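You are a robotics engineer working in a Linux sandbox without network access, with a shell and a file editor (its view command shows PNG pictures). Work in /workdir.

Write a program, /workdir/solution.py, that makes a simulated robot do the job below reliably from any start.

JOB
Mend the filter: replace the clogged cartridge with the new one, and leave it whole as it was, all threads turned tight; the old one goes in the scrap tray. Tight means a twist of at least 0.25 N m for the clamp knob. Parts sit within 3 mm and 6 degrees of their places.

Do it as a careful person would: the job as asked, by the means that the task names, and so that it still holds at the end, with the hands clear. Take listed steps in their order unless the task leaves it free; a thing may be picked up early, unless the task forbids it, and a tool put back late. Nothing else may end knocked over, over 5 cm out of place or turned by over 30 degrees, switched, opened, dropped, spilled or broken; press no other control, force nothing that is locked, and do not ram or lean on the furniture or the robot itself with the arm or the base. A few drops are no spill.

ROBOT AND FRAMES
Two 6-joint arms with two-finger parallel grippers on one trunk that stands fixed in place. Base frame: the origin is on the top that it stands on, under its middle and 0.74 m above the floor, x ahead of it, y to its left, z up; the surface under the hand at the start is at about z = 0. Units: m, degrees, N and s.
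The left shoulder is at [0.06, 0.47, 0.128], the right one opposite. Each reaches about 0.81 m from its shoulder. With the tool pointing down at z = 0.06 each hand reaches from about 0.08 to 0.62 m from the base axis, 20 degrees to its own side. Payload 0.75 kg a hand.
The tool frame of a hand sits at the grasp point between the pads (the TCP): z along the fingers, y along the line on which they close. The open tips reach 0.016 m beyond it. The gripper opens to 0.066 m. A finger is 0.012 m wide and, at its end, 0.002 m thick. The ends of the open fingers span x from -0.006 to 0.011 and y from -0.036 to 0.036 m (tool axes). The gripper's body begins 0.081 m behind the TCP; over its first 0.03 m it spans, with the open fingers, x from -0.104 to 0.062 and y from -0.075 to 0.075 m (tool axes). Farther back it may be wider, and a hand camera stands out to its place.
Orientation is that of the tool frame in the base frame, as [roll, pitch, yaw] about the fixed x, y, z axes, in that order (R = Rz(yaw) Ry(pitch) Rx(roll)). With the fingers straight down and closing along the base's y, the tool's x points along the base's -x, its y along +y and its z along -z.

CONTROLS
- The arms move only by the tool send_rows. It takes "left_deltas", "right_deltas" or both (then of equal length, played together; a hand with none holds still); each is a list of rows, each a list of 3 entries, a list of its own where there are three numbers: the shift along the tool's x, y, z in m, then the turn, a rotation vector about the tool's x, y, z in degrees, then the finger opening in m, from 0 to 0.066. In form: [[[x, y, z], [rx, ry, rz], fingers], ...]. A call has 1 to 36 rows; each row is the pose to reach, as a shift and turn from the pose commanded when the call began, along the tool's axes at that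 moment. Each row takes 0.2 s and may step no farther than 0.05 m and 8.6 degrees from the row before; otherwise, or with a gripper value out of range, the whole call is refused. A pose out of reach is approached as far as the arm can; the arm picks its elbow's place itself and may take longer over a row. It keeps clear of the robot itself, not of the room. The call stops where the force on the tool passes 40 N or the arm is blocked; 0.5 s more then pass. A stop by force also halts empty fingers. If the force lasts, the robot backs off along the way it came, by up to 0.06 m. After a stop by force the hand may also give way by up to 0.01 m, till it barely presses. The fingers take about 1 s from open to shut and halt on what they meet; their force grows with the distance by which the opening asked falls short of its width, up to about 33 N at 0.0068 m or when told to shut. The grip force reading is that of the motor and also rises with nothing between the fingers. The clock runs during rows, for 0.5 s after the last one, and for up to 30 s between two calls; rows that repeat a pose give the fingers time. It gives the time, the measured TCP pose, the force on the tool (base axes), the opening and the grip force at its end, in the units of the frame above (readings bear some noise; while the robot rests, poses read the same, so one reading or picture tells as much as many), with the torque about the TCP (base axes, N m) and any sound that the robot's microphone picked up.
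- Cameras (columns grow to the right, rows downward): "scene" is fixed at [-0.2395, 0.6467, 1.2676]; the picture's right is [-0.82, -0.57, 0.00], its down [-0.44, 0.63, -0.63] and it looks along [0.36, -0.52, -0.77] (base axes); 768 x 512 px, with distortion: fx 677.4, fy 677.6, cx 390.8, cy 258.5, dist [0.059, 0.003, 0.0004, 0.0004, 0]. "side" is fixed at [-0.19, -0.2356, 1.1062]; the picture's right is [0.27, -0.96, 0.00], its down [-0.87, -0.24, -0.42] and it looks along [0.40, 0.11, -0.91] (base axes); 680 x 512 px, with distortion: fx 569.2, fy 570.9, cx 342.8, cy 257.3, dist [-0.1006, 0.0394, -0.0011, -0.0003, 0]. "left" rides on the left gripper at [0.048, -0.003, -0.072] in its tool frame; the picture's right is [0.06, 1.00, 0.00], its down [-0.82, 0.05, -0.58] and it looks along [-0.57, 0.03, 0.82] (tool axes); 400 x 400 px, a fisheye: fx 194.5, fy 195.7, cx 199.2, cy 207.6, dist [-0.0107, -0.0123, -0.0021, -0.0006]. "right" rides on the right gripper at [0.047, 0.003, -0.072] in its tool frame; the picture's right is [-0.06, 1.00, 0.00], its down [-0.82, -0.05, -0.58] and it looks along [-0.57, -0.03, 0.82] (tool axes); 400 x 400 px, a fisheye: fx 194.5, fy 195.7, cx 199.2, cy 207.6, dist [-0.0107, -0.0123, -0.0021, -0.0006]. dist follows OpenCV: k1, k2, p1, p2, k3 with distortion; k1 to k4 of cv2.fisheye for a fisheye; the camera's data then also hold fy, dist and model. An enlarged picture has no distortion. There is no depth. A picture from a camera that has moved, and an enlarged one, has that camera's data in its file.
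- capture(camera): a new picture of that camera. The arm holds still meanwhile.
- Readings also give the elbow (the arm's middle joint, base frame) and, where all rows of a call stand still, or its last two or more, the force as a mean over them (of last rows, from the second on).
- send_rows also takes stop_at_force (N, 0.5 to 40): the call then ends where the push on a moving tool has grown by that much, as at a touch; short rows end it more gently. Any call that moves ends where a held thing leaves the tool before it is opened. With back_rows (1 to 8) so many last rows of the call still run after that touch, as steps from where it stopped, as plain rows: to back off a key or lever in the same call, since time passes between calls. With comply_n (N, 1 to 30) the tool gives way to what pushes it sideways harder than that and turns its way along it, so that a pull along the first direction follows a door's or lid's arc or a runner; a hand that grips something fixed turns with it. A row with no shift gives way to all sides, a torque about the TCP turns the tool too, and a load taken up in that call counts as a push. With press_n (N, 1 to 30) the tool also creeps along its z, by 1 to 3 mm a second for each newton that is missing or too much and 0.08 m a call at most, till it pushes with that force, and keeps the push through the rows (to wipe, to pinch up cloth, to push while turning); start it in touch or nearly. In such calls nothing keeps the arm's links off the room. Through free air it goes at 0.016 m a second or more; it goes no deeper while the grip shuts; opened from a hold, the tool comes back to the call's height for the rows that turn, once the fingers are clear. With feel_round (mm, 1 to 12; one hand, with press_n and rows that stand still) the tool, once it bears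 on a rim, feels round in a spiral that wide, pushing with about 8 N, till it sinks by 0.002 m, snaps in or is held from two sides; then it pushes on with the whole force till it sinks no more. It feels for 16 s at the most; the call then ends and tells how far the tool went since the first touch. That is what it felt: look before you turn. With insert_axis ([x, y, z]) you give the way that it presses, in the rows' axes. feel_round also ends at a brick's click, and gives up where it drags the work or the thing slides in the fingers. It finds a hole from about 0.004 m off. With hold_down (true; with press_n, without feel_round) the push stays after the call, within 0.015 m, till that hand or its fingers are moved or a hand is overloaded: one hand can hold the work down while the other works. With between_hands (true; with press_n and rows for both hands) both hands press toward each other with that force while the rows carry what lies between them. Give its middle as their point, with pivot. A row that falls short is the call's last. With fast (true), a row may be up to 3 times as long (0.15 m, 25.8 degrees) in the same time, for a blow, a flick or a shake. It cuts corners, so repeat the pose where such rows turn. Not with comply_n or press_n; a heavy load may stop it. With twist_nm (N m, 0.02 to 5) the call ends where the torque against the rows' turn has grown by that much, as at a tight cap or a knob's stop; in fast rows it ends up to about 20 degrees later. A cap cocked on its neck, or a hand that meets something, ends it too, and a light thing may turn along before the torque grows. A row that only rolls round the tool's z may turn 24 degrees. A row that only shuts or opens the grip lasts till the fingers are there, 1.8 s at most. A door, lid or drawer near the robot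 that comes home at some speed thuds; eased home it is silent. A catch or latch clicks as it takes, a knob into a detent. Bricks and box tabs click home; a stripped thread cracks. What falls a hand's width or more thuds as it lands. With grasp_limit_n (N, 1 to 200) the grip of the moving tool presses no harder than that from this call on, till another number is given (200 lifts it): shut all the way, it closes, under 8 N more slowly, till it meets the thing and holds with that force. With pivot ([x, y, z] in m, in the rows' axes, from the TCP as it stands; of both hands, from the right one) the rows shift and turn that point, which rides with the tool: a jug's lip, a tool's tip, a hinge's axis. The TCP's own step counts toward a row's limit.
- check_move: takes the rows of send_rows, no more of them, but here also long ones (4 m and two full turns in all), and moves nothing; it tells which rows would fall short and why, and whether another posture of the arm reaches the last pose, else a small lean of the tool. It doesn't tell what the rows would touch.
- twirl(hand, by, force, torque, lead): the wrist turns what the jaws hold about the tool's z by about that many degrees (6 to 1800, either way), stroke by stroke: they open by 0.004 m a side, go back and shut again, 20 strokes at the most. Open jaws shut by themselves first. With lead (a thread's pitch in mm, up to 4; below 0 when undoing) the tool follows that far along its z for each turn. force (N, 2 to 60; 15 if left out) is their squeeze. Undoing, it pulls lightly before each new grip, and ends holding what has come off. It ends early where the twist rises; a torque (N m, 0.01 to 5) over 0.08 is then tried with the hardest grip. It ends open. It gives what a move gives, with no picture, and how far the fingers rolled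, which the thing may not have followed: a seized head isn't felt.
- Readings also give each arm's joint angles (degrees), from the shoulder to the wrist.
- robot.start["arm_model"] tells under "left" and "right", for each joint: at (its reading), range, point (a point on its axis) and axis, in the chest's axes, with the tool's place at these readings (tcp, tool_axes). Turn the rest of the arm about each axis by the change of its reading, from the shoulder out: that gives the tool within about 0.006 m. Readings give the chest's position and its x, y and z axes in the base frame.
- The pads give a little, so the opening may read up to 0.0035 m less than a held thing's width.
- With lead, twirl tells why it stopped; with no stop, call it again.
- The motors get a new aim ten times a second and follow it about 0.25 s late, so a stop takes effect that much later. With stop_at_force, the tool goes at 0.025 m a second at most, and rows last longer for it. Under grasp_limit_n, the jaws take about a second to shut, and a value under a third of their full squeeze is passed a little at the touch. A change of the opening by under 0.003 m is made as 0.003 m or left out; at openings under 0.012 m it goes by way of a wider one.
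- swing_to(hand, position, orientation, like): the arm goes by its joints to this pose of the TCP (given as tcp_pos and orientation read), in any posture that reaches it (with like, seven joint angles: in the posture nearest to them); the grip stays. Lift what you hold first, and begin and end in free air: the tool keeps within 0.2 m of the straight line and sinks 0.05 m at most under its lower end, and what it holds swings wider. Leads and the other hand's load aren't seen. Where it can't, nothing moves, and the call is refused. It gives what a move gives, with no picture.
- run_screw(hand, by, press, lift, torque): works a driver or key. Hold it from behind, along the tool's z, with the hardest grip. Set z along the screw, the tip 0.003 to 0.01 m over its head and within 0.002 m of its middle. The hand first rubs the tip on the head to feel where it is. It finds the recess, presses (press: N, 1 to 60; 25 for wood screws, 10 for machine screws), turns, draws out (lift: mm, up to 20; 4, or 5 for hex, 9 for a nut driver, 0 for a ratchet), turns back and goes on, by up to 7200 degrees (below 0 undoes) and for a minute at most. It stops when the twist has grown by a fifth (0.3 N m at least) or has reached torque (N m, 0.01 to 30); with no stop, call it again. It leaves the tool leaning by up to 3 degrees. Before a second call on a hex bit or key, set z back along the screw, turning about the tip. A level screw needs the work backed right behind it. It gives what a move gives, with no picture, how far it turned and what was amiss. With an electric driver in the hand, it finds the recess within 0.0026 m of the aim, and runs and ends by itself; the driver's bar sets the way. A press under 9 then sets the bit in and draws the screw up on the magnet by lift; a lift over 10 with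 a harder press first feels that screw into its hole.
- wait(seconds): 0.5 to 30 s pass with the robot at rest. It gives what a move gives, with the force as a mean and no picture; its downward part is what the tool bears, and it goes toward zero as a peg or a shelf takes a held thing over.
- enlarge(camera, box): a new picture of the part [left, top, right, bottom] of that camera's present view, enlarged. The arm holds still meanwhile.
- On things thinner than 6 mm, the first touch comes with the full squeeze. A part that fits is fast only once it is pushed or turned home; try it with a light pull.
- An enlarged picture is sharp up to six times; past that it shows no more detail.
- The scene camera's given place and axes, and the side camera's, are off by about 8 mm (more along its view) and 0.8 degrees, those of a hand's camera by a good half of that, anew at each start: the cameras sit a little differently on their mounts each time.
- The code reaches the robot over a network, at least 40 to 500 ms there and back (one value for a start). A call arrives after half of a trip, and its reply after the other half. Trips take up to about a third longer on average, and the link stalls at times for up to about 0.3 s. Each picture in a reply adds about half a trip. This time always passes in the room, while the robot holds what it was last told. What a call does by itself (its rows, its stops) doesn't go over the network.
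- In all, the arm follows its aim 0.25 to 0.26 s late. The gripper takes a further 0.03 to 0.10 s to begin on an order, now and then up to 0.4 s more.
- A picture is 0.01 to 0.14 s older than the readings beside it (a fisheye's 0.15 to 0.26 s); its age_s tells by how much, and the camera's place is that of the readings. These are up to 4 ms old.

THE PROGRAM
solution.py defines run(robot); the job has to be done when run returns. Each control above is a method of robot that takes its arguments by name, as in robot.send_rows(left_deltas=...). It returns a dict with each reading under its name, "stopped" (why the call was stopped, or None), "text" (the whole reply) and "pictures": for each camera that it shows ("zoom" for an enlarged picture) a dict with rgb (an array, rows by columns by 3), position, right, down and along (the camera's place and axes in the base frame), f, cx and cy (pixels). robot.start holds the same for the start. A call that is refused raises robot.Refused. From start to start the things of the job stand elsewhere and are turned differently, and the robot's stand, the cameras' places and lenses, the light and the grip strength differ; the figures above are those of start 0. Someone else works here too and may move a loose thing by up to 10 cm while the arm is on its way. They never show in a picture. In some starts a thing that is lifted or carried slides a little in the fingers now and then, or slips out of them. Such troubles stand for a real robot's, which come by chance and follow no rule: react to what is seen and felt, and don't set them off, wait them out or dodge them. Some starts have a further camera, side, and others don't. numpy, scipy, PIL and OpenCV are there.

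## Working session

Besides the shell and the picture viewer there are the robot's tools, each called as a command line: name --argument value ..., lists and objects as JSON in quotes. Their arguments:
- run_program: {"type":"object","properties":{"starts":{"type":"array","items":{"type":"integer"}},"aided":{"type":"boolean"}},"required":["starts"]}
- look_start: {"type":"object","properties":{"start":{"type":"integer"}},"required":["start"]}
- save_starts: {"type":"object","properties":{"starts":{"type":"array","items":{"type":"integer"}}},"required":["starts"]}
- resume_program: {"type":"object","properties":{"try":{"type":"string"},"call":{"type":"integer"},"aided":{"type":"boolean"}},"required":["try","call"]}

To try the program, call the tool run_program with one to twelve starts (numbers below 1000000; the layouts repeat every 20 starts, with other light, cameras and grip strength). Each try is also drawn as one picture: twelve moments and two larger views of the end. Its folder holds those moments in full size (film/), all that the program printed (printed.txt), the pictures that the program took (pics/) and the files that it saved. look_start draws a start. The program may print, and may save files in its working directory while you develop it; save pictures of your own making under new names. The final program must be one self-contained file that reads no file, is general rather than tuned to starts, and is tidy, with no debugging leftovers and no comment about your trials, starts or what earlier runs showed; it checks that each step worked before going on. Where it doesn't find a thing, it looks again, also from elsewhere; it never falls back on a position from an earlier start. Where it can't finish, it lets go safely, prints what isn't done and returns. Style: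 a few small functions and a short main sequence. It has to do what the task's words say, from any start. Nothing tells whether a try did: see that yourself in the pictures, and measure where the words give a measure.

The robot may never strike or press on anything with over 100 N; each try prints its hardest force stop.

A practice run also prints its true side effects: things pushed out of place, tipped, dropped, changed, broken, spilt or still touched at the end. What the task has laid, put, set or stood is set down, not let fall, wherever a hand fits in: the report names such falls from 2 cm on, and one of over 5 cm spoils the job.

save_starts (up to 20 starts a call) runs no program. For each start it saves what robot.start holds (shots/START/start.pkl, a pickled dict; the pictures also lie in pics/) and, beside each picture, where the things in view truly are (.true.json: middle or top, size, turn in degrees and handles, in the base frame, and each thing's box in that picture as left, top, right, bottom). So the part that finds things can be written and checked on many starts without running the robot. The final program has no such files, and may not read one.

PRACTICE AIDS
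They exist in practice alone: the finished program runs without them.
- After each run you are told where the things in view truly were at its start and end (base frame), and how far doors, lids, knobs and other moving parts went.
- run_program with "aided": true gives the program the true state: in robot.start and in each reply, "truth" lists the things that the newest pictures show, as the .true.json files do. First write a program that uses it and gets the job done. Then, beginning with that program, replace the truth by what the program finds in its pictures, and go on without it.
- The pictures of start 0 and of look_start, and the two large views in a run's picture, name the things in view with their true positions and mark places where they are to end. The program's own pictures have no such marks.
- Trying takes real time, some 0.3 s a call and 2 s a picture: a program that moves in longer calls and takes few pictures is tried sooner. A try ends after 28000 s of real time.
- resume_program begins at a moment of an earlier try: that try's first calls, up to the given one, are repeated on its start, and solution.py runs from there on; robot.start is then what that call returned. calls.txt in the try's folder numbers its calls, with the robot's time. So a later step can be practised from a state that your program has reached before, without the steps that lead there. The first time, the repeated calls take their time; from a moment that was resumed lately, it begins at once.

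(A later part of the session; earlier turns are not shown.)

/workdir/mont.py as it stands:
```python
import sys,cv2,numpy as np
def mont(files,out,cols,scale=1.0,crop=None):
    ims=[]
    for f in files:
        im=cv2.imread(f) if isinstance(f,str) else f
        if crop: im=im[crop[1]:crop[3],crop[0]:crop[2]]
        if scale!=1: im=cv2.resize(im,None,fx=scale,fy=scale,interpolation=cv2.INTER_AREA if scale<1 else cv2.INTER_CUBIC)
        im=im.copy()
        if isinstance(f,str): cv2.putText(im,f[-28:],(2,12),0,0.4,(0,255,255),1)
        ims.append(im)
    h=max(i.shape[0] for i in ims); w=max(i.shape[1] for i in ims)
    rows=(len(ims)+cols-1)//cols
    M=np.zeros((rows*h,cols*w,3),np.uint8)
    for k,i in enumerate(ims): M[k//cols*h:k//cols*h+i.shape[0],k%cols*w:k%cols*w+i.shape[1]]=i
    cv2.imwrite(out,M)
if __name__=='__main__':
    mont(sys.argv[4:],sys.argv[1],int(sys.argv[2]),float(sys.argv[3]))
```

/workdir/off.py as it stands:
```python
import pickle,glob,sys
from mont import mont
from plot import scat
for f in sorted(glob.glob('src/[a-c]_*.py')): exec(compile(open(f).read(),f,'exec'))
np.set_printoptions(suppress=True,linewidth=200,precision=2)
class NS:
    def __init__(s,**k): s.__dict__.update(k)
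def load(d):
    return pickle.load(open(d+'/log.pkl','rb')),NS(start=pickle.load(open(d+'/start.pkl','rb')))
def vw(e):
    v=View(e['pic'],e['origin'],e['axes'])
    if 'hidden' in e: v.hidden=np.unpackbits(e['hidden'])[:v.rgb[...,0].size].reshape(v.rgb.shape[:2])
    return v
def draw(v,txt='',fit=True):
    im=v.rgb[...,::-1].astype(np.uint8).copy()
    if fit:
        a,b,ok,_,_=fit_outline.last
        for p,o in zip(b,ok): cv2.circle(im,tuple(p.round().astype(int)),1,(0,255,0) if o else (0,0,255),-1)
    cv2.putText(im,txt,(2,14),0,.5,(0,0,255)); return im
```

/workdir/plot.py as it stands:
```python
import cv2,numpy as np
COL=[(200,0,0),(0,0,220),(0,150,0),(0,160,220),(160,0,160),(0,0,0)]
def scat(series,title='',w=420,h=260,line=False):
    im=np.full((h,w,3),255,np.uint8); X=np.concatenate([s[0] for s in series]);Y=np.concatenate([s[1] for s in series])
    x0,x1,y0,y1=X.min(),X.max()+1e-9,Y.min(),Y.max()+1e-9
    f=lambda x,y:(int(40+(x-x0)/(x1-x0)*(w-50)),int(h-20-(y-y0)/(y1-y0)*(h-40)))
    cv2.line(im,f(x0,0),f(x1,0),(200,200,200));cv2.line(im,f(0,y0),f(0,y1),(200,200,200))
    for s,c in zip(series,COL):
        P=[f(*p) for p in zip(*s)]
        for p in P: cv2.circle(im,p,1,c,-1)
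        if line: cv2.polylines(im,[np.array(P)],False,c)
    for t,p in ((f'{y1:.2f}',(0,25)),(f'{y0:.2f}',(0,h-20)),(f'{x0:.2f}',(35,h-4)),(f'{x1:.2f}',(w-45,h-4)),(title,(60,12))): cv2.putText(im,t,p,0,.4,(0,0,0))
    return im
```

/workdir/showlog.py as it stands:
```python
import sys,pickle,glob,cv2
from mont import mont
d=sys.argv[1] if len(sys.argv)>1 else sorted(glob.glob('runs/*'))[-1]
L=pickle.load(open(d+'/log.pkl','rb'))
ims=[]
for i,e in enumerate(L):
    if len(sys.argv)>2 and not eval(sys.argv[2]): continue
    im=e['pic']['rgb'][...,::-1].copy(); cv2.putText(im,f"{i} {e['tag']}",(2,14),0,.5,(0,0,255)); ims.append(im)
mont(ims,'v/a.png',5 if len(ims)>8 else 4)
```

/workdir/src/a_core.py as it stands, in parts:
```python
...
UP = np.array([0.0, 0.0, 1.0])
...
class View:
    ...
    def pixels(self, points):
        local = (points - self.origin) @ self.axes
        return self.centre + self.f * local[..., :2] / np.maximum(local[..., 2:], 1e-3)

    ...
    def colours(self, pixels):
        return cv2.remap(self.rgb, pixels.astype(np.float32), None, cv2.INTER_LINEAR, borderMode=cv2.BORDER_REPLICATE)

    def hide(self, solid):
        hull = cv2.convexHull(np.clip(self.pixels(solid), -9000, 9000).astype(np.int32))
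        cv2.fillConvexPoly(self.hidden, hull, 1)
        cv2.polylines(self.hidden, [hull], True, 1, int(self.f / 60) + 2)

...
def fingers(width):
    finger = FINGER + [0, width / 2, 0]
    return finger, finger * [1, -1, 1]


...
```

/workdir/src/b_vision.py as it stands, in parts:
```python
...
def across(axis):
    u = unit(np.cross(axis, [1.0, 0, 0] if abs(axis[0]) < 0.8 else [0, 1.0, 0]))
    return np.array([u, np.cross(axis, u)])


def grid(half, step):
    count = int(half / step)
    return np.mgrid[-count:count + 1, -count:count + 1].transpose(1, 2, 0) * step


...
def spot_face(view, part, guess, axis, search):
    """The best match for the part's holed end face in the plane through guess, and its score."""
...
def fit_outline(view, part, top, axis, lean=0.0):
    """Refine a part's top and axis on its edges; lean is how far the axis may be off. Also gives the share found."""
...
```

```bash
cd /workdir && python -c "
import pickle
L=pickle.load(open('runs/011_start12/log.pkl','rb'))
print([(i,e['tag'],e['cam'][0],e['pic']['rgb'].shape[:2]) for i,e in enumerate(L)])
"; python showlog.py runs/011_start12 "12<=i<32"; cat runs/011_start12/trace.txt | cut -c1-220 | sed -n 12,50p
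```

```text
[(0, 'fing', 'l', (400, 400)), (1, 'fing', 'l', (400, 400)), (2, 'cal', 'l', (400, 400)), (3, 'cal', 'l', (400, 400)), (4, 'cal', 'l', (400, 400)), (5, 'cal', 'l', (400, 400)), (6, 'cal', 'l', (400, 400)), (7, 'cal', 'l', (400, 400)), (8, 'cal', 'l', (400, 400)), (9, 'cal', 'l', (400, 400)), (10, 'cal', 'l', (400, 400)), (11, 'cal', 'l', (400, 400)), (12, 'clamp kno low', 'l', (400, 400)), (13, 'clamp kno down', 'l', (400, 400)), (14, 'filter bo above', 'l', (400, 400)), (15, 'filter bo grip', 'l', (400, 400)), (16, 'filter bo up', 'l', (400, 400)), (17, 'under', 'r', (400, 400)), (18, 'filter bo low', 'l', (400, 400)), (19, 'filter bo down', 'l', (400, 400)), (20, 'spacer ri above', 'l', (400, 400)), (21, 'spacer ri grip', 'l', (400, 400)), (22, 'spacer ri up', 'l', (400, 400)), (23, 'under', 'r', (400, 400)), (24, 'spacer ri low', 'l', (400, 400)), (25, 'spacer ri down', 'l', (400, 400)), (26, 'strainer  above', 'l', (400, 400)), (27, 'strainer  grip', 'l', (400, 400)), (28, 'strainer  up', 'l', (400, 400)), (29, 'under', 'r', (400, 400)), (30, 'strainer  low', 'l', (400, 400)), (31, 'strainer  down', 'l', (400, 400)), (32, 'clogged c above', 'l', (400, 400)), (33, 'clogged c grip', 'l', (400, 400)), (34, 'clogged c up', 'l', (400, 400)), (35, 'under', 'r', (400, 400)), (36, 'clogged c low', 'l', (400, 400)), (37, 'clogged c down', 'l', (400, 400)), (38, 'base', 'l', (400, 400)), (39, 'base', 'r', (400, 400)), (40, 'new cartr above', 'l', (400, 400)), (41, 'new cartr grip', 'l', (400, 400)), (42, 'new cartr up', 'l', (400, 400)), (43, 'new cartr over', 'l', (400, 400)), (44, 'over', 'r', (400, 400)), (45, 'new cartr in', 'l', (400, 400)), (46, 'in', 'r', (400, 400)), (47, 'strainer  above', 'l', (400, 400)), (48, 'strainer  grip', 'l', (400, 400)), (49, 'strainer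  up', 'l', (400, 400)), (50, 'strainer  over', 'l', (400, 400)), (51, 'over', 'r', (400, 400)), (52, 'strainer  in', 'l', (400, 400)), (53, 'in', 'r', (400, 400)), (54, 'spacer ri above', 'l', (400, 400)), (55, 'spacer ri grip', 'l', (400, 400)), (56, 'spacer ri up', 'l', (400, 400)), (57, 'spacer ri over', 'l', (400, 400)), (58, 'over', 'r', (400, 400)), (59, 'spacer ri in', 'l', (400, 400)), (60, 'in', 'r', (400, 400)), (61, 'filter bo above', 'l', (400, 400)), (62, 'filter bo grip', 'l', (400, 400)), (63, 'filter bo up', 'l', (400, 400)), (64, 'filter bo over', 'l', (400, 400)), (65, 'over', 'r', (400, 400)), (66, 'filter bo in', 'l', (400, 400)), (67, 'in', 'r', (400, 400)), (68, 'clamp kno above', 'l', (400, 400)), (69, 'clamp kno grip', 'l', (400, 400)), (70, 'clamp kno up', 'l', (400, 400)), (71, 'clamp kno over', 'l', (400, 400)), (72, 'over', 'r', (400, 400)), (73, 'clamp kno in', 'l', (400, 400)), (74, 'in', 'r', (400, 400)), (75, 'clamp kno screw', 'l', (400, 400)), (76, 'clamp kno screw', 'l', (400, 400)), (77, 'clamp kno screw', 'l', (400, 400)), (78, 'clamp kno screw', 'l', (400, 400))]
76 clamp kno low [0.2006 0.2703 0.0316] [ 0. -0.] j6 2.0 [ 1.1 -0.5  3.4] -0.04 0.0358 32.7 [0.197, 0.265, 0.024] 1 47.0
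78 clamp kno down [0.2008 0.2696 0.0182] [-0.  -0.1] j6 2.0 [-0.4  1.1  4.8] -0.08 0.0358 32.9 [0.197, 0.264, 0.01] 1 47.0
83 filter bo above [0.244  0.1047 0.1721] [-0.3  0.5] j6 3.0 [ 0.4 -1.4  4.4] -0.04 0.0659 0.1 [0.235, 0.1, 0.082] 0 -90.0
92 filter bo grip [0.244  0.1044 0.1305] [-0.4  0.1] j6 2.0 [-0.5  0.5  0.9] 0.08 0.0571 33.2 [0.235, 0.1, 0.083] 0 -90.0
98 filter bo up [0.244  0.1049 0.2708] [ 0.1 -0.1] j6 3.0 [-5.3  9.4 -7.4] -0.01 0.0571 32.9 [0.234, 0.1, 0.223] 1 -90.0
102 filter bo low [-0.0928  0.2162  0.1129] [-0.1 -0.2] j6 2.0 [-0.8 -0.1  2.6] 0.07 0.0569 32.3 [-0.098, 0.217, 0.063] 0 -148.0
104 filter bo down [-0.0931  0.2163  0.1025] [-0.1 -0.1] j6 2.0 [-1.3  1.4  8.8] -0.08 0.0569 33.1 [-0.098, 0.218, 0.052] 0 -148.0
109 spacer ri above [0.2444 0.1048 0.1652] [-0.2  0.3] j6 3.0 [ 1.  -1.3  4.1] -0.1 0.0509 0.0 [0.235, 0.1, 0.115] 0 -90.0
116 spacer ri grip [0.2439 0.1043 0.1255] [0.2 0. ] j6 2.0 [-0.2 -2.8  2.5] 0.1 0.0248 32.3 [0.235, 0.1, 0.115] 0 -90.0
119 spacer ri up [0.2449 0.1045 0.1839] [-0.1 -0.1] j6 3.0 [ 0.7  0.  -5.5] -0.12 0.0248 32.5 [0.235, 0.1, 0.173] 0 -90.0
123 spacer ri low [0.1277 0.222  0.0447] [ 0.7 -2.8] j6 3.0 [-0.8  1.  30. ] -0.09 0.0243 33.0 [0.122, 0.218, 0.037] 0 -90.0
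124 send_rows STOPPED stopped in row 4 (left hand): the force on the tool passed its limit at 40 N (the readings are from after the stop); the commanded pose is now the measured one
125 spacer ri down [0.1275 0.2217 0.0438] [ 0.7 -3. ] j6 2.0 [0.2 1.7 0.8] -0.09 0.0243 33.1 [0.122, 0.218, 0.037] 0 -90.0
130 strainer  above [0.243  0.1047 0.1404] [-0.4  0.5] j6 2.0 [-0.4 -1.5  2.9] 0.05 0.0659 0.0 [0.103, 0.213, 0.014] 0 -90.0
137 strainer  grip [0.2436 0.1051 0.1003] [-0.3  0.2] j6 3.0 [-0.3 -0.6  1.4] 0.05 0.0378 33.1 [0.103, 0.213, 0.014] 0 -90.0
142 strainer  up [0.2439 0.1049 0.1927] [0.1 0. ] j6 2.0 [-1.3 -0.1 -5.5] 0.13 0.0378 33.2 [0.103, 0.213, 0.014] 0 -90.0
144 send_rows STOPPED stopped in row 4 (left hand): the held thing left the tool; the commanded pose is now the measured one
146 strainer  low [0.0456 0.2187 0.0345] [0.  0.1] j6 2.0 [ 0.6 -0.7  3.8] -0.03 0.0 25.7 [0.103, 0.213, 0.014] 0 -90.0
148 strainer  down [0.0452 0.2194 0.0198] [0.1 0.6] j6 2.0 [ 0.5 -0.3  4. ] -0.06 0.0 25.5 [0.103, 0.213, 0.014] 0 -90.0
153 clogged c above [0.2434 0.1045 0.1377] [-0.2  0.5] j6 3.0 [-0.2 -0.2  3.6] 0.03 0.0661 0.1 [0.236, 0.1, 0.066] 0 44.0
163 clogged c grip [0.2441 0.1046 0.0976] [0.2 0. ] j6 2.0 [ 0.8 -3.1  6.2] 0.02 0.0369 32.8 [0.236, 0.099, 0.066] 0 43.0
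169 clogged c up [0.2445 0.1051 0.2387] [ 0.2 -0.3] j6 2.0 [-3.6  8.8 -6.2] 0.06 0.0369 32.7 [0.235, 0.099, 0.207] 0 44.0
172 send_rows STOPPED stopped in row 7 (left hand): the held thing left the tool; the commanded pose is now the measured one
173 clogged c low [0.3311 0.1968 0.083 ] [ 0.2 -0.4] j6 2.0 [-0.9  0.4 -0.5] 0.03 0.0 23.6 [0.287, 0.254, 0.02] 90 31.0
175 clogged c down [0.3312 0.2    0.0651] [-0.3  0.3] j6 3.0 [-1.  -0.8  2.9] -0.09 0.0 24.2 [0.287, 0.254, 0.02] 90 31.0
183 new cartr above [0.147  0.0815 0.1091] [0.  0.3] j6 2.0 [ 0.3 -0.2  2.8] 0.02 0.0661 0.1 [0.138, 0.077, 0.036] 0 120.0
188 new cartr grip [0.1472 0.0819 0.0677] [-0.1  0.2] j6 3.0 [-0.8  2.2  3.4] 0.01 0.0367 32.8 [0.139, 0.077, 0.036] 0 120.0
195 new cartr up [0.1474 0.0817 0.2387] [-0.  -0.2] j6 3.0 [ 0.   5.8 -5.8] -0.09 0.0367 33.3 [0.138, 0.076, 0.207] 0 119.0
205 new cartr over [0.2445 0.1039 0.2195] [0.1 0.2] j6 3.0 [0.7 0.1 2.2] -0.05 0.0367 32.7 [0.236, 0.097, 0.189] 0 133.0
    0.218 [ 0.7 -0.8  0.9] [ 4.1 -8.9  6. ]
    0.212 [ 0.4 -0.   6.7] [ 3.2 -6.5  9.2]
209 new cartr in [0.2446 0.1046 0.2167] [ 0.7 -0.8] j6 2.0 [ 3.2 -6.5  9.2] 0.0 0.0367 32.9 [0.236, 0.097, 0.186] 1 133.0
215 strainer  above [0.0434 0.2159 0.0652] [ 0.  -0.2] j6 3.0 [0.4 0.2 3.4] -0.04 0.0659 0.0 [0.107, 0.214, 0.014] 0 -91.0
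222 strainer  grip [0.0438 0.2186 0.0241] [-0.1  0. ] j6 2.0 [-1.4 -1.8  1.9] 0.06 0.0 23.9 [0.107, 0.214, 0.014] 0 -91.0
229 strainer  up [0.0448 0.2178 0.1915] [-0.2 -0.1] j6 2.0 [-0.1  0.3 -4.1] 0.07 0.0 23.6 [0.107, 0.214, 0.014] 0 -91.0
244 strainer  over [0.2448 0.1043 0.1745] [0.1 0.1] j6 3.0 [ 4.1 -6.6  0.4] -0.03 0.0 24.0 [0.107, 0.214, 0.014] 0 -91.0
    0.173 [-0.1 -0.2  0.6] [ 5.2 -9.7  2.1]
    0.167 [-0.2 -0.4  0.7] [ 0.5 -1.2  5.2]
    0.161 [-0.3 -0.4  6.7] [ 0.8  0.4 15.2]
```

View /workdir/v/a.png

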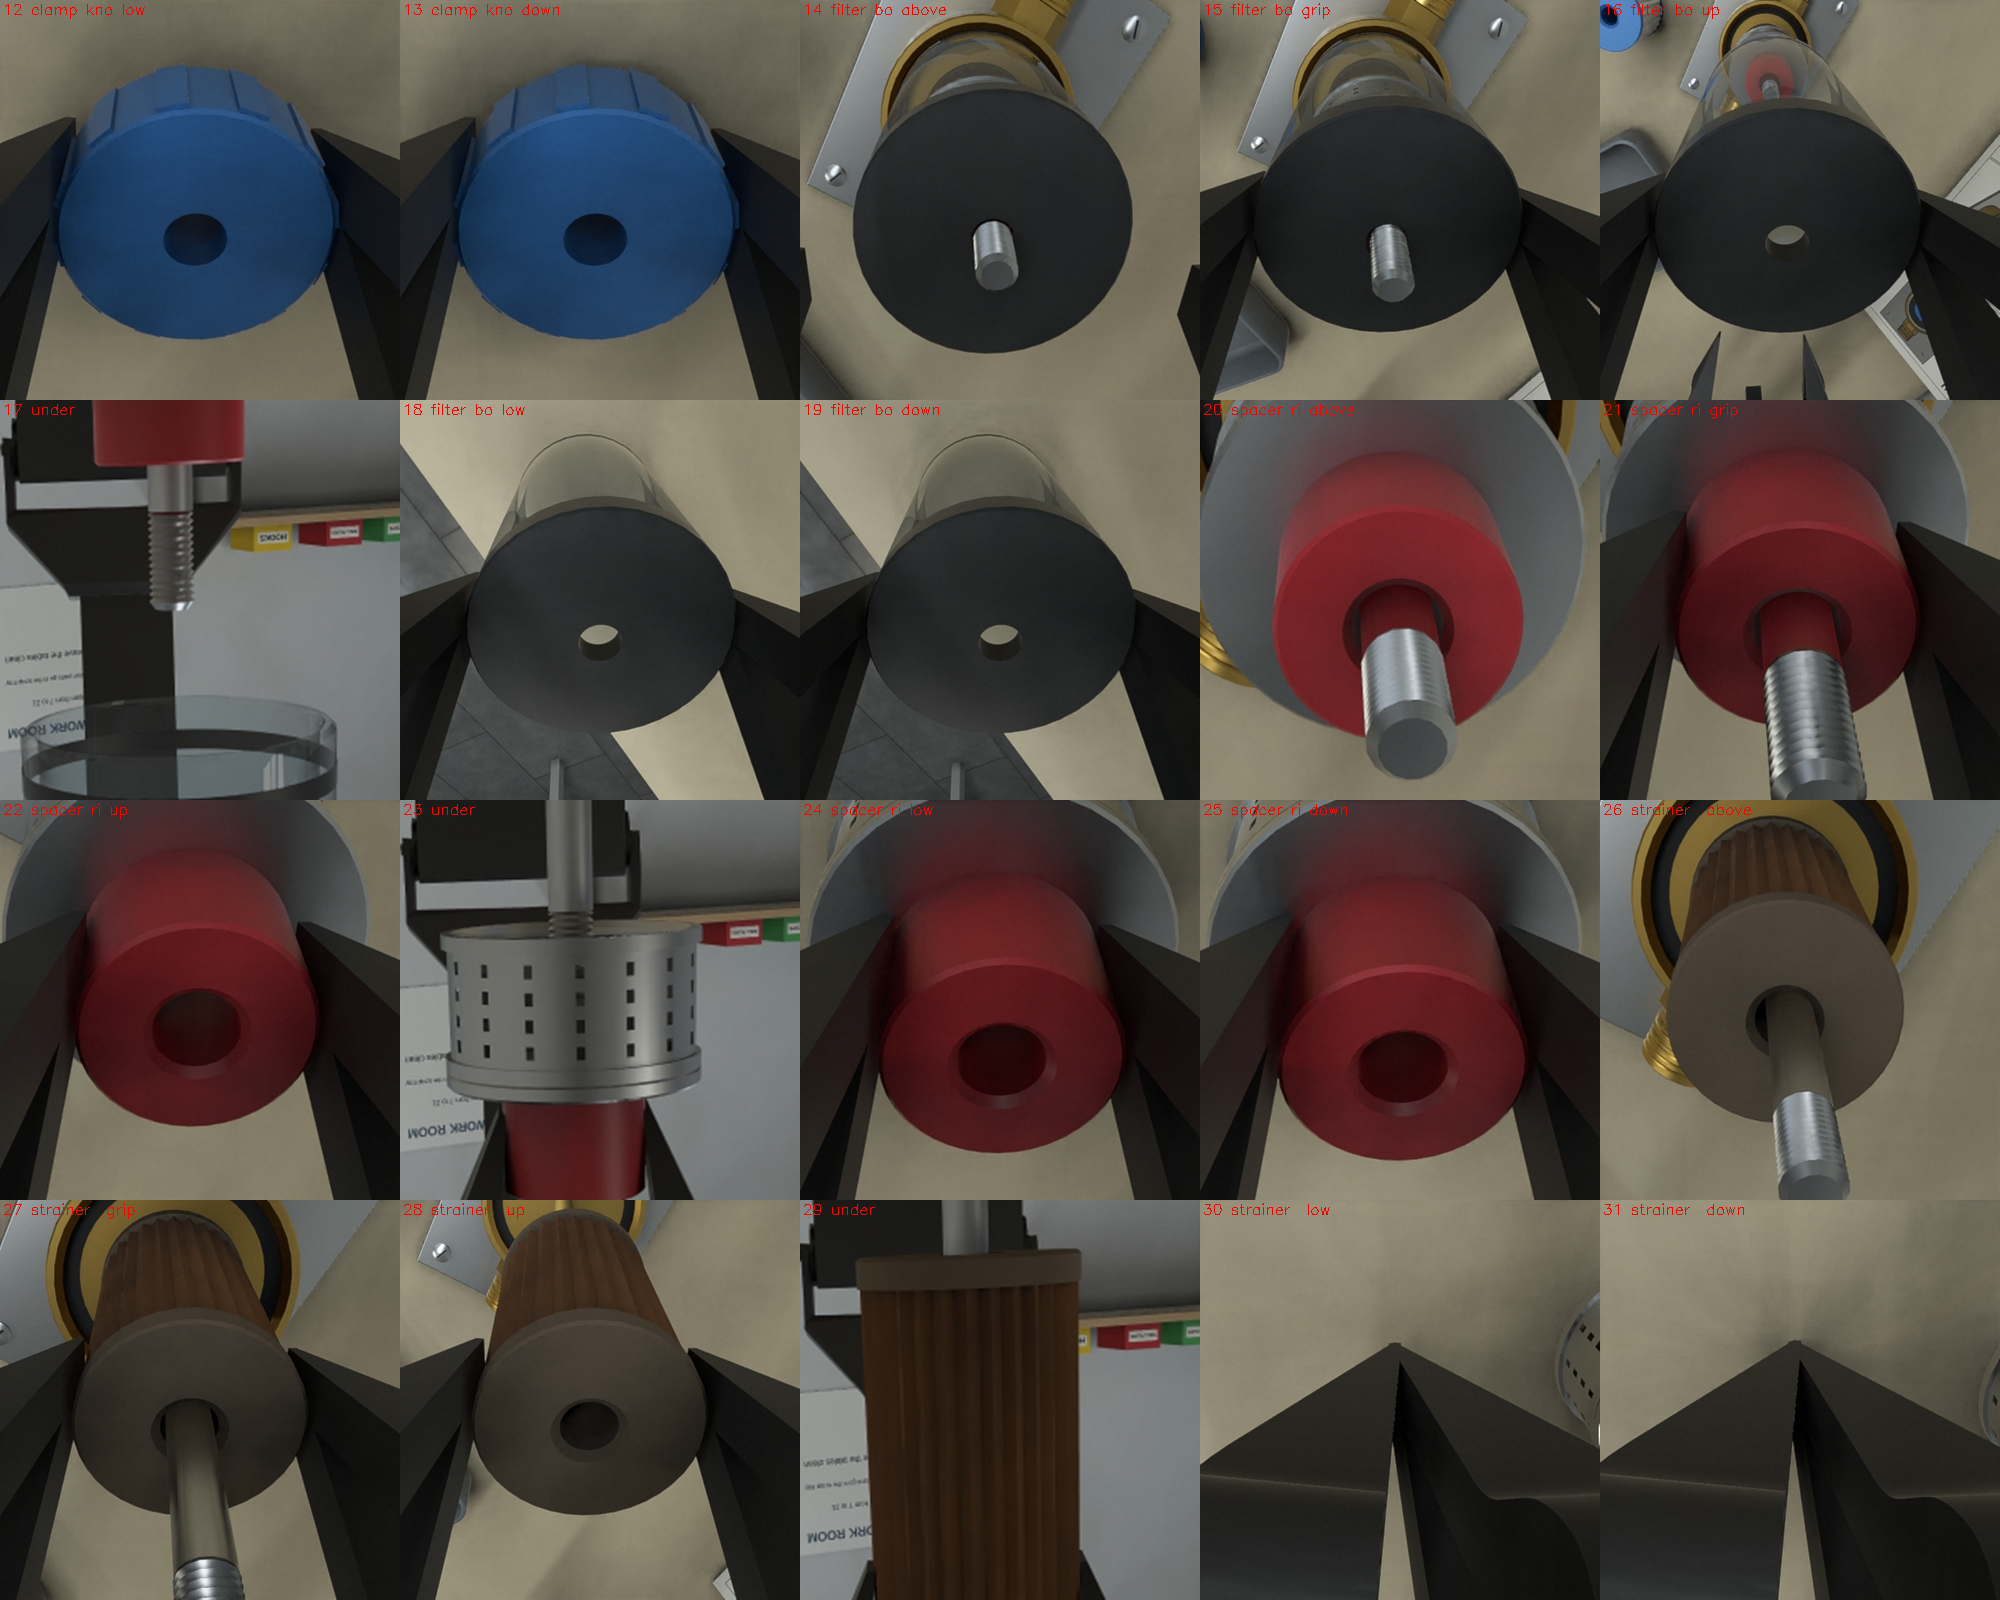

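```bash
cd /workdir && python -c "
import pickle
C=pickle.load(open('runs/011_start12/calls.pkl','rb'))
last=None
for c in C:
    t={x['name']:x for x in c['r'].get('truth',[])}
    s=[(n,t[n]['centre'],t[n].get('yaw'),t[n].get('tilt')) for n in ('spacer ring','strainer hood') if n in t]
    if s and s!=last: print(c['n'],c['name'],s); last=s
print([x for x in C[108]['r'].get('truth',[])])
"; cat runs/011_start12/printed.txt | tail -30; python showlog.py runs/011_start12 "i in (33,34,38,39,40,41,42,43,44,45,47,54,55,56,57,58,59,60,61,64)"
```

```text
1 send_rows [('spacer ring', [0.235, 0.1, 0.115], -90.0, 0), ('strainer hood', [0.235, 0.1, 0.092], -90.0, 0)]
117 send_rows [('spacer ring', [0.235, 0.099, 0.143], -90.0, 0), ('strainer hood', [0.235, 0.099, 0.12], -90.0, 0)]
118 send_rows [('spacer ring', [0.235, 0.1, 0.173], -90.0, 0), ('strainer hood', [0.235, 0.1, 0.15], -90.0, 0)]
121 send_rows [('spacer ring', [0.119, 0.231, 0.176], -96.0, 22), ('strainer hood', [0.122, 0.222, 0.154], -96.0, 23)]
122 send_rows [('spacer ring', [0.122, 0.218, 0.037], -90.0, 0), ('strainer hood', [0.122, 0.218, 0.013], -90.0, 0)]
124 send_rows [('spacer ring', [0.122, 0.218, 0.037], -90.0, 0), ('strainer hood', [0.122, 0.218, 0.014], -90.0, 0)]
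126 send_rows [('spacer ring', [0.104, 0.213, 0.037], -90.0, 0), ('strainer hood', [0.103, 0.213, 0.014], -90.0, 0)]
127 send_rows [('spacer ring', [0.103, 0.214, 0.037], -90.0, 0), ('strainer hood', [0.103, 0.213, 0.014], -90.0, 0)]
149 send_rows [('spacer ring', [0.107, 0.214, 0.037], -91.0, 0), ('strainer hood', [0.107, 0.214, 0.014], -91.0, 0)]
254 send_rows [('spacer ring', [0.107, 0.214, 0.037], -91.0, 0), ('strainer hood', [0.108, 0.214, 0.013], -91.0, 0)]
256 send_rows [('spacer ring', [0.107, 0.214, 0.037], -92.0, 0), ('strainer hood', [0.108, 0.214, 0.014], -92.0, 0)]
257 send_rows [('spacer ring', [0.108, 0.214, 0.037], -91.0, 0), ('strainer hood', [0.108, 0.214, 0.013], -91.0, 0)]
258 send_rows [('spacer ring', [0.108, 0.213, 0.037], -90.0, 0), ('strainer hood', [0.109, 0.213, 0.013], -90.0, 0)]
259 send_rows [('spacer ring', [0.109, 0.209, 0.037], -90.0, 0), ('strainer hood', [0.11, 0.209, 0.014], -90.0, 0)]
261 send_rows [('spacer ring', [0.109, 0.209, 0.037], -90.0, 0), ('strainer hood', [0.11, 0.209, 0.014], -91.0, 0)]
262 send_rows [('spacer ring', [0.109, 0.209, 0.037], -90.0, 0), ('strainer hood', [0.11, 0.209, 0.014], -90.0, 0)]
263 send_rows [('spacer ring', [0.109, 0.208, 0.037], -91.0, 0), ('strainer hood', [0.11, 0.208, 0.014], -91.0, 0)]
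264 send_rows [('spacer ring', [0.109, 0.208, 0.037], -91.0, 1), ('strainer hood', [0.11, 0.208, 0.014], -91.0, 1)]
265 send_rows [('spacer ring', [0.109, 0.208, 0.037], -91.0, 0), ('strainer hood', [0.11, 0.207, 0.014], -91.0, 0)]
267 send_rows [('spacer ring', [0.109, 0.207, 0.037], -91.0, 0), ('strainer hood', [0.11, 0.207, 0.014], -91.0, 0)]
269 send_rows [('spacer ring', [0.109, 0.207, 0.037], -90.0, 0), ('strainer hood', [0.11, 0.206, 0.014], -91.0, 0)]
271 send_rows [('spacer ring', [0.109, 0.207, 0.037], -91.0, 0), ('strainer hood', [0.11, 0.206, 0.014], -91.0, 0)]
272 send_rows [('spacer ring', [0.123, 0.208, 0.037], -101.0, 0), ('strainer hood', [0.12, 0.207, 0.013], -101.0, 0)]
274 send_rows [('spacer ring', [0.124, 0.218, 0.066], -101.0, 2), ('strainer hood', [0.12, 0.209, 0.014], -101.0, 0)]
275 send_rows [('spacer ring', [0.122, 0.218, 0.096], -101.0, 3), ('strainer hood', [0.12, 0.209, 0.014], -101.0, 0)]
276 send_rows [('spacer ring', [0.124, 0.218, 0.127], -101.0, 3), ('strainer hood', [0.12, 0.209, 0.014], -101.0, 0)]
277 send_rows [('spacer ring', [0.121, 0.218, 0.157], -101.0, 2), ('strainer hood', [0.12, 0.209, 0.014], -101.0, 0)]
278 send_rows [('spacer ring', [0.122, 0.218, 0.178], -101.0, 3), ('strainer hood', [0.12, 0.209, 0.014], -101.0, 0)]
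280 send_rows [('spacer ring', [0.241, 0.088, 0.175], -90.0, 3), ('strainer hood', [0.12, 0.209, 0.014], -101.0, 0)]
281 send_rows [('spacer ring', [0.241, 0.088, 0.165], -90.0, 3), ('strainer hood', [0.12, 0.209, 0.014], -101.0, 0)]
284 send_rows [('spacer ring', [0.24, 0.088, 0.16], -90.0, 3), ('strainer hood', [0.12, 0.209, 0.014], -101.0, 0)]
285 send_rows [('spacer ring', [0.272, -0.003, 0.016], -24.0, 43), ('strainer hood', [0.12, 0.209, 0.014], -101.0, 0)]
286 send_rows [('spacer ring', [0.276, -0.026, 0.01], 54.0, 0), ('strainer hood', [0.12, 0.209, 0.014], -101.0, 0)]
[{'name': 'new cartridge', 'centre': [0.138, 0.077, 0.036], 'size': [0.039, 0.039, 0.072], 'yaw': 120.0, 'tilt': 0, 'foot_top_z': [0.0, 0.072]}, {'name': 'strainer hood', 'centre': [0.235, 0.1, 0.092], 'size': [0.046, 0.046, 0.027], 'yaw': -90.0, 'tilt': 0, 'foot_top_z': [0.078, 0.105]}, {'name': 'spacer ring', 'centre': [0.235, 0.1, 0.115], 'size': [0.026, 0.026, 0.02], 'yaw': -90.0, 'tilt': 0, 'foot_top_z': [0.105, 0.125]}, {'name': 'filter bowl', 'centre': [-0.098, 0.218, 0.052], 'size': [0.058, 0.058, 0.104], 'yaw': -148.0, 'tilt': 0, 'foot_top_z': [0.0, 0.104]}, {'name': 'clamp knob', 'centre': [0.197, 0.264, 0.01], 'size': [0.038, 0.038, 0.02], 'yaw': 47.0, 'tilt': 0, 'foot_top_z': [0.0, 0.02]}, {'name': 'clogged cartridge', 'centre': [0.235, 0.1, 0.066], 'size': [0.039, 0.039, 0.072], 'yaw': -90.0, 'tilt': 0, 'foot_top_z': [0.03, 0.102]}, {'name': 'scrap tray', 'top': [0.178, -0.104, 0.004], 'size': [0.118, 0.138], 'yaw': -34.0}, {'name': 'scrap tray', 'centre': [0.178, -0.104, 0.018], 'size': [0.13, 0.15, 0.035], 'yaw': -34.0, 'tilt': 0, 'foot_top_z': [0.0, 0.035]}, {'name': 'leaflet', 'centre': [0.554, 0.129, 0.133], 'size': [0.42, 0.193, 0.265], 'yaw': -86.0, 'tilt': 0, 'foot_top_z': [0.0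, 0.265]}]
```

View /workdir/v/a.png

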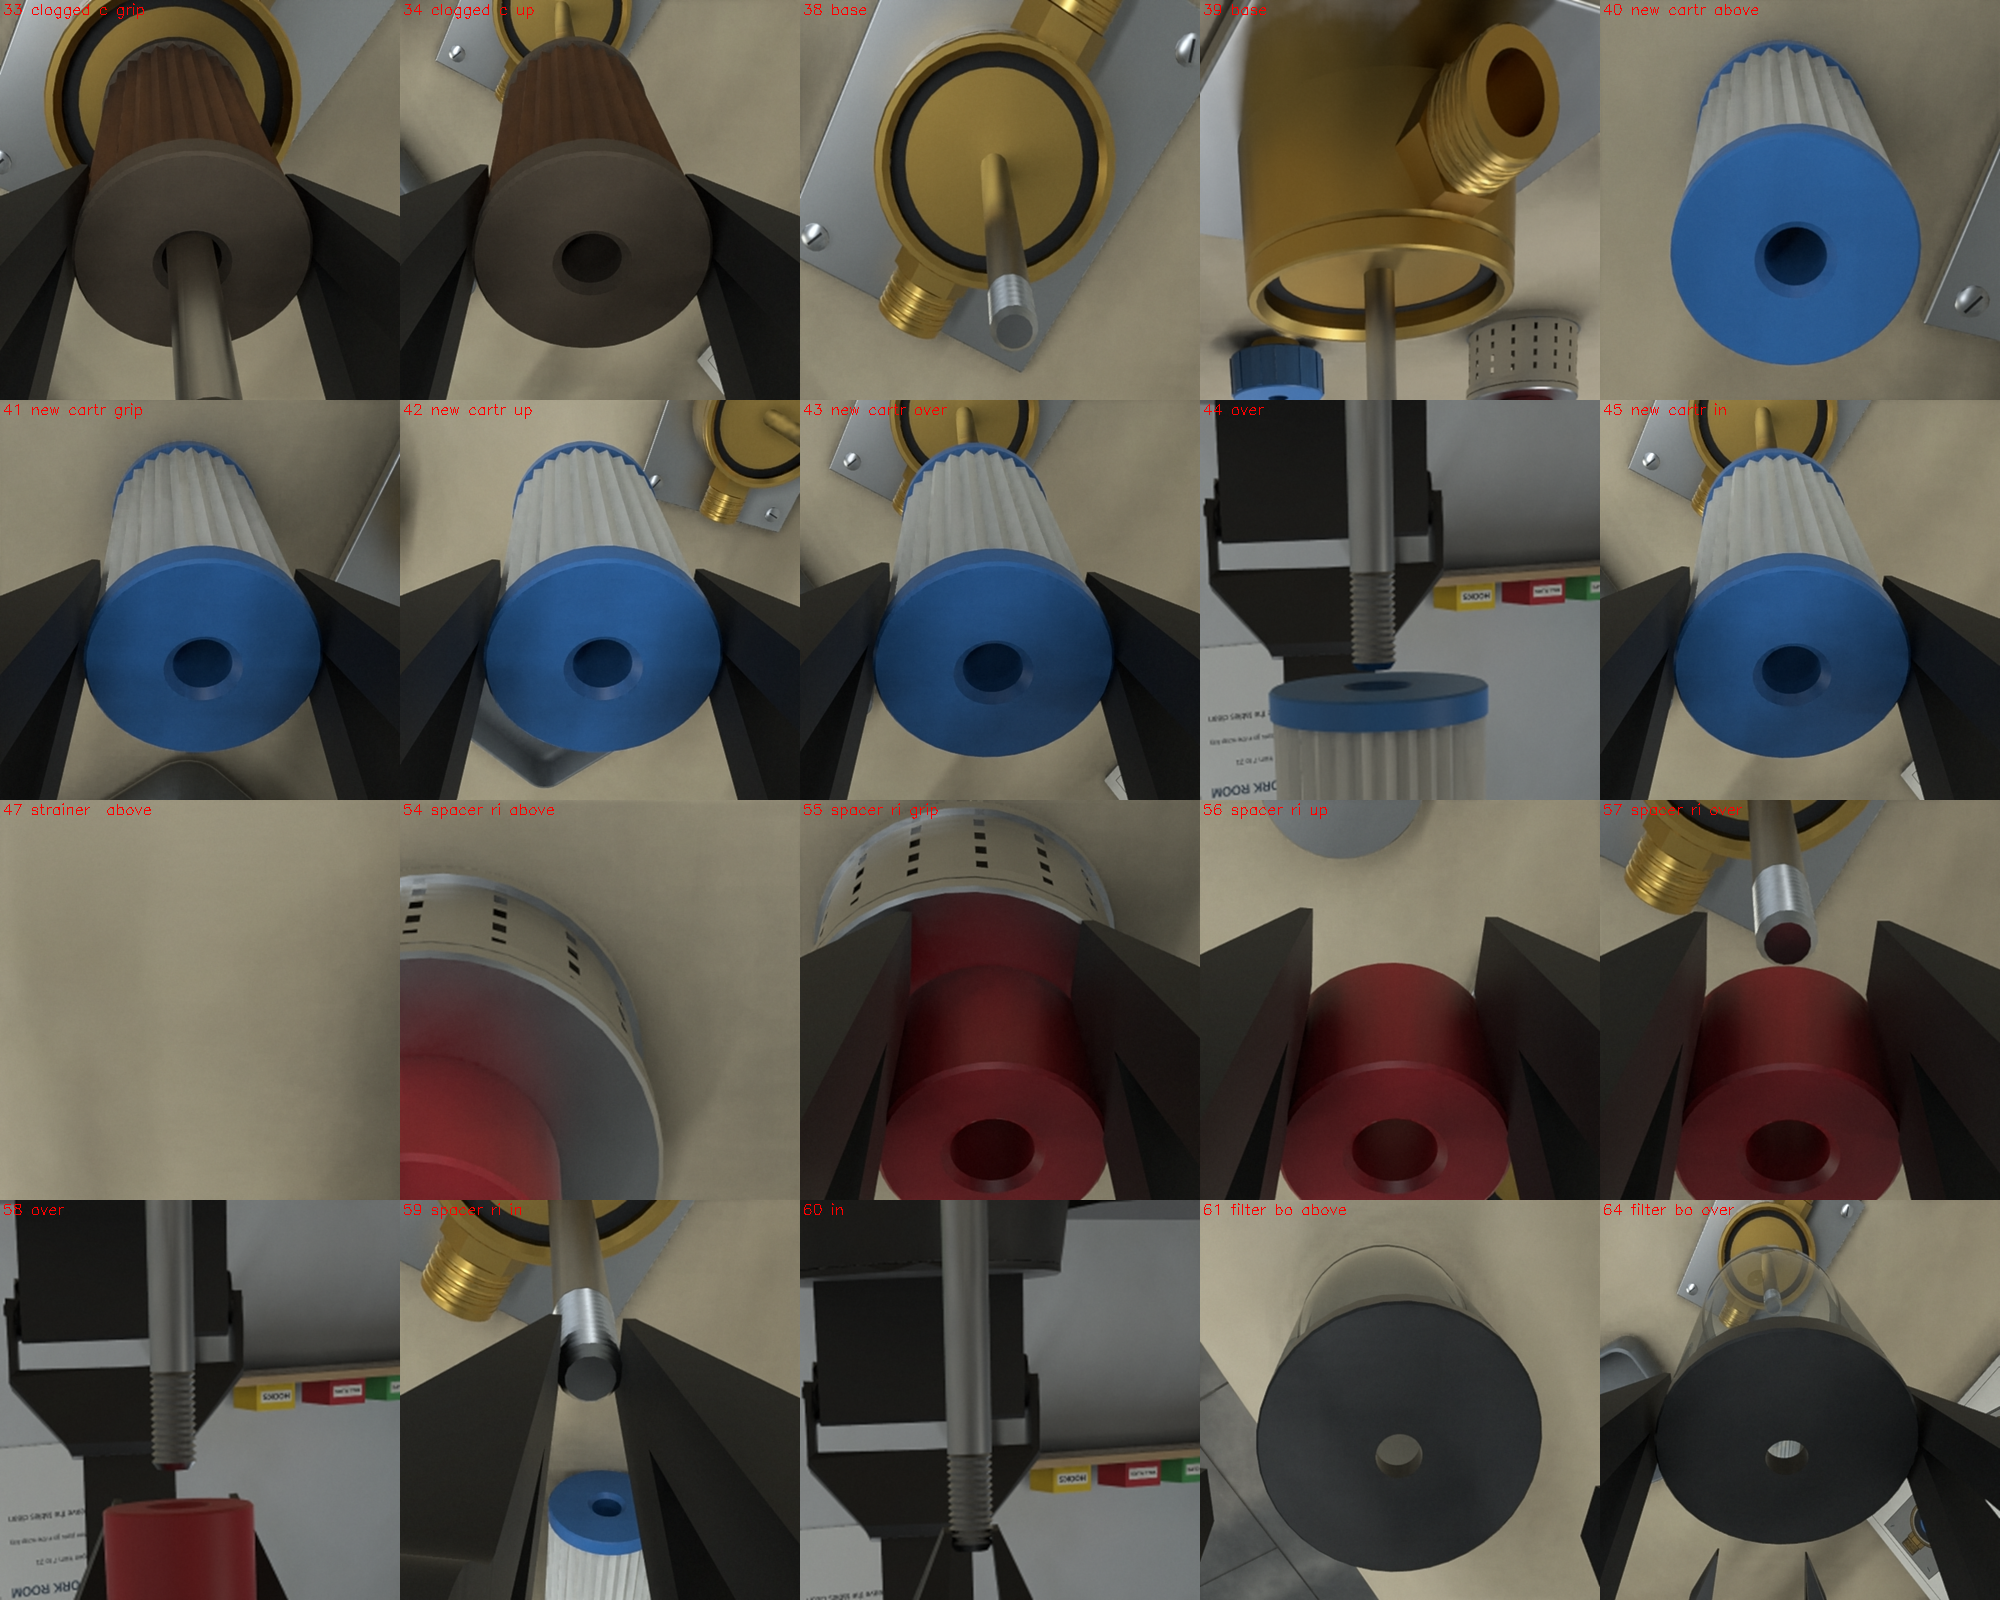

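```bash
cd /workdir && python -c "
import pickle
C=pickle.load(open('runs/011_start12/calls.pkl','rb'))
for c in C[160:176]:
    t={x['name']:x for x in c['r'].get('truth',[])}
    x=t.get('clogged cartridge',{})
    print(c['n'],c['name'],c['r'].get('time_s'),c['r'].get('left_tcp_pos'),c['r'].get('left_gripper_width'),x.get('centre'),x.get('tilt'),x.get('yaw'),len(c['kw'].get('left_deltas',[])), c['r'].get('sound'))
print(C[171]['r']['text'][:1500])
print(C[171]['r'].keys())
"
cat > rect.py <<'E'
from off import *
L,rb=load('runs/011_start12')
one=lambda rgb:np.ones(rgb.shape[:-1])
M={'filter bowl':NS(radius=.029,bore=.0048,tint=one,circles=[(0,.0048,180),(0,.029,180)]),
'spacer ring':NS(radius=.013,bore=.006,tint=one,circles=[(0.0005,.013,180)]),
'clogged cartridge':NS(radius=.0195,bore=.005,tint=one,circles=[(0.0003,.0195,180)]),
'new cartridge':NS(radius=.0195,bore=.005,tint=one,circles=[(0.0003,.0195,180)])}
ims=[]
for i in (14,16,18,61,20,22,24,34,32,40,41,43):
    e=L[i]; v=vw(e); p=M[e['name']]
    for f in fingers(e['width']): v.hide(e['pose'][0]+f@e['pose'][1].T)
    top,sc=spot_face(v,p,e['top'],UP,.008); top,ax,sh=fit_outline(v,p,top,UP,.0)
    print(i,e['tag'],(top-e['top'])*1e3,round(sc,2),round(sh,2))
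    g=grid(p.radius*1.1,p.radius*1.1/220); pts=top+g@across(UP); im=v.colours(v.pixels(pts))[...,::-1]
    im=np.clip(im*160/np.median(im.max(-1)),0,255).astype(np.uint8).copy()
    s=220/(p.radius*1.1)
    for r in range(1,32):
        for a in (0,90,180,270):
            c=(int(round(220+r*.001*s*np.cos(np.radians(a)))),int(round(220+r*.001*s*np.sin(np.radians(a))))); cv2.circle(im,c,2 if r%5==0 else 0,(0,255,0),-1)
    ims.append(im)
mont(ims,'v/a.png',4)
E
python rect.py
```

```text
161 send_rows 238.8 [0.2335, 0.1014, 0.1027] 0.0661 [0.236, 0.1, 0.066] 0 44.0 1 None
162 send_rows 240.2 [0.2337, 0.1012, 0.1026] 0.0369 [0.236, 0.099, 0.066] 0 43.0 1 None
163 enlarge None None None [0.236, 0.099, 0.066] 0 43.0 0 None
164 send_rows 242.2 [0.2331, 0.1008, 0.1302] 0.0369 [0.235, 0.099, 0.094] 0 44.0 5 None
165 send_rows 243.9 [0.2332, 0.1013, 0.1609] 0.0369 [0.235, 0.099, 0.124] 0 44.0 5 None
166 send_rows 245.6 [0.2329, 0.1019, 0.1918] 0.0369 [0.235, 0.099, 0.155] 0 44.0 5 None
167 send_rows 247.3 [0.2322, 0.1022, 0.2218] 0.0369 [0.234, 0.099, 0.185] 0 44.0 5 None
168 send_rows 248.8 [0.2326, 0.1029, 0.2438] 0.0369 [0.235, 0.099, 0.207] 0 44.0 4 None
169 enlarge None None None [0.235, 0.099, 0.207] 0 44.0 0 None
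170 enlarge None None None [0.235, 0.099, 0.207] 0 44.0 0 None
171 send_rows 251.2 [0.3205, 0.1943, 0.2446] 0.0369 [0.323, 0.193, 0.21] 0 62.0 6 None
172 send_rows 253.7 [0.3227, 0.1904, 0.0878] 0.0 [0.287, 0.254, 0.02] 90 31.0 7 None
173 enlarge None None None [0.287, 0.254, 0.02] 90 31.0 0 None
174 send_rows 256.1 [0.3231, 0.1936, 0.0698] 0.0 [0.287, 0.254, 0.02] 90 31.0 7 None
175 enlarge None None None [0.287, 0.254, 0.02] 90 31.0 0 None
176 send_rows 258.1 [0.3236, 0.1941, 0.0695] 0.0661 [0.287, 0.254, 0.02] 90 31.0 1 None
time_s: 253.7
left_tcp_pos: [0.3227, 0.1904, 0.0878]
left_orientation: [-176.2, 0.3, 138.7]
left_ft_force: [-0.9, 0.4, -0.5]
left_moment: [-0.02, -0.09, 0.03]
left_gripper_width: 0.0
left_finger_force: 23.6
left_joint angles: [44.8, 9.8, 0.0, 105.1, 4.2, 64.7, 1.7]
left_elbow: [0.1379, 0.3929, 0.413]
right_tcp_pos: [0.3338, -0.079, 0.1499]
right_orientation: [-177.6, 74.8, -62.8]
right_ft_force: [-3.0, -1.1, -0.3]
right_moment: [0.12, -0.01, 0.01]
right_gripper_width: 0.0661
right_finger_force: 0.0
right_joint angles: [31.4, 23.3, 0.0, 103.0, 81.3, 75.8, -125.0]
right_elbow: [0.208, -0.3802, 0.3801]
left joints allow a turn about the tool's z of: [170.0, -170.0]
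chest position: [0.0001, -0.0, 0.1281]
chest axes: [[1.0, 0.0, 0.0], [0.0, 1.0, 0.0], [0.0, 0.0, 1.0]]
stops so far: 1, the hardest at 40 N
stopped in row 7 (left hand): the held thing left the tool; the commanded pose is now the measured one
dict_keys(['stopped', 'text', 'time_s', 'left_tcp_pos', 'left_orientation', 'left_ft_force', 'left_moment', 'left_gripper_width', 'left_finger_force', 'left_joint angles', 'left_elbow', 'right_tcp_pos', 'right_orientation', 'right_ft_force', 'right_moment', 'right_gripper_width', 'right_finger_force', 'right_joint angles', 'right_elbow', "left joints allow a turn about the tool's z of", 'chest position', 'chest axes', 'stops so far', 'stopped in row 7 (left hand)', 'truth'])
14 filter bo above [-0.2  -0.27 -0.38] 0.71 0.9
16 filter bo up [-0.05  0.14  1.82] 0.59 1.0
18 filter bo low [0.12 0.19 1.92] 0.61 0.98
61 filter bo above [-1.91 -1.98  1.94] 0.72 1.0
20 spacer ri above [-0.15 -0.09 -0.26] 0.56 0.92
22 spacer ri up [ 1.16 -1.45 -1.68] 0.49 0.8
24 spacer ri low [ 1.26 -3.17  1.91] 0.53 0.82
34 clogged c up [ 0.38 -0.53  2.46] 0.62 0.78
32 clogged c above [-0.89  0.91  2.08] 0.58 0.76
40 new cartr above [-0.6  -2.19  0.44] 0.91 1.0
41 new cartr grip [-0.37  0.55  5.78] 0.63 0.62
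43 new cartr over [-0.47  0.57  5.86] 0.63 0.65
```

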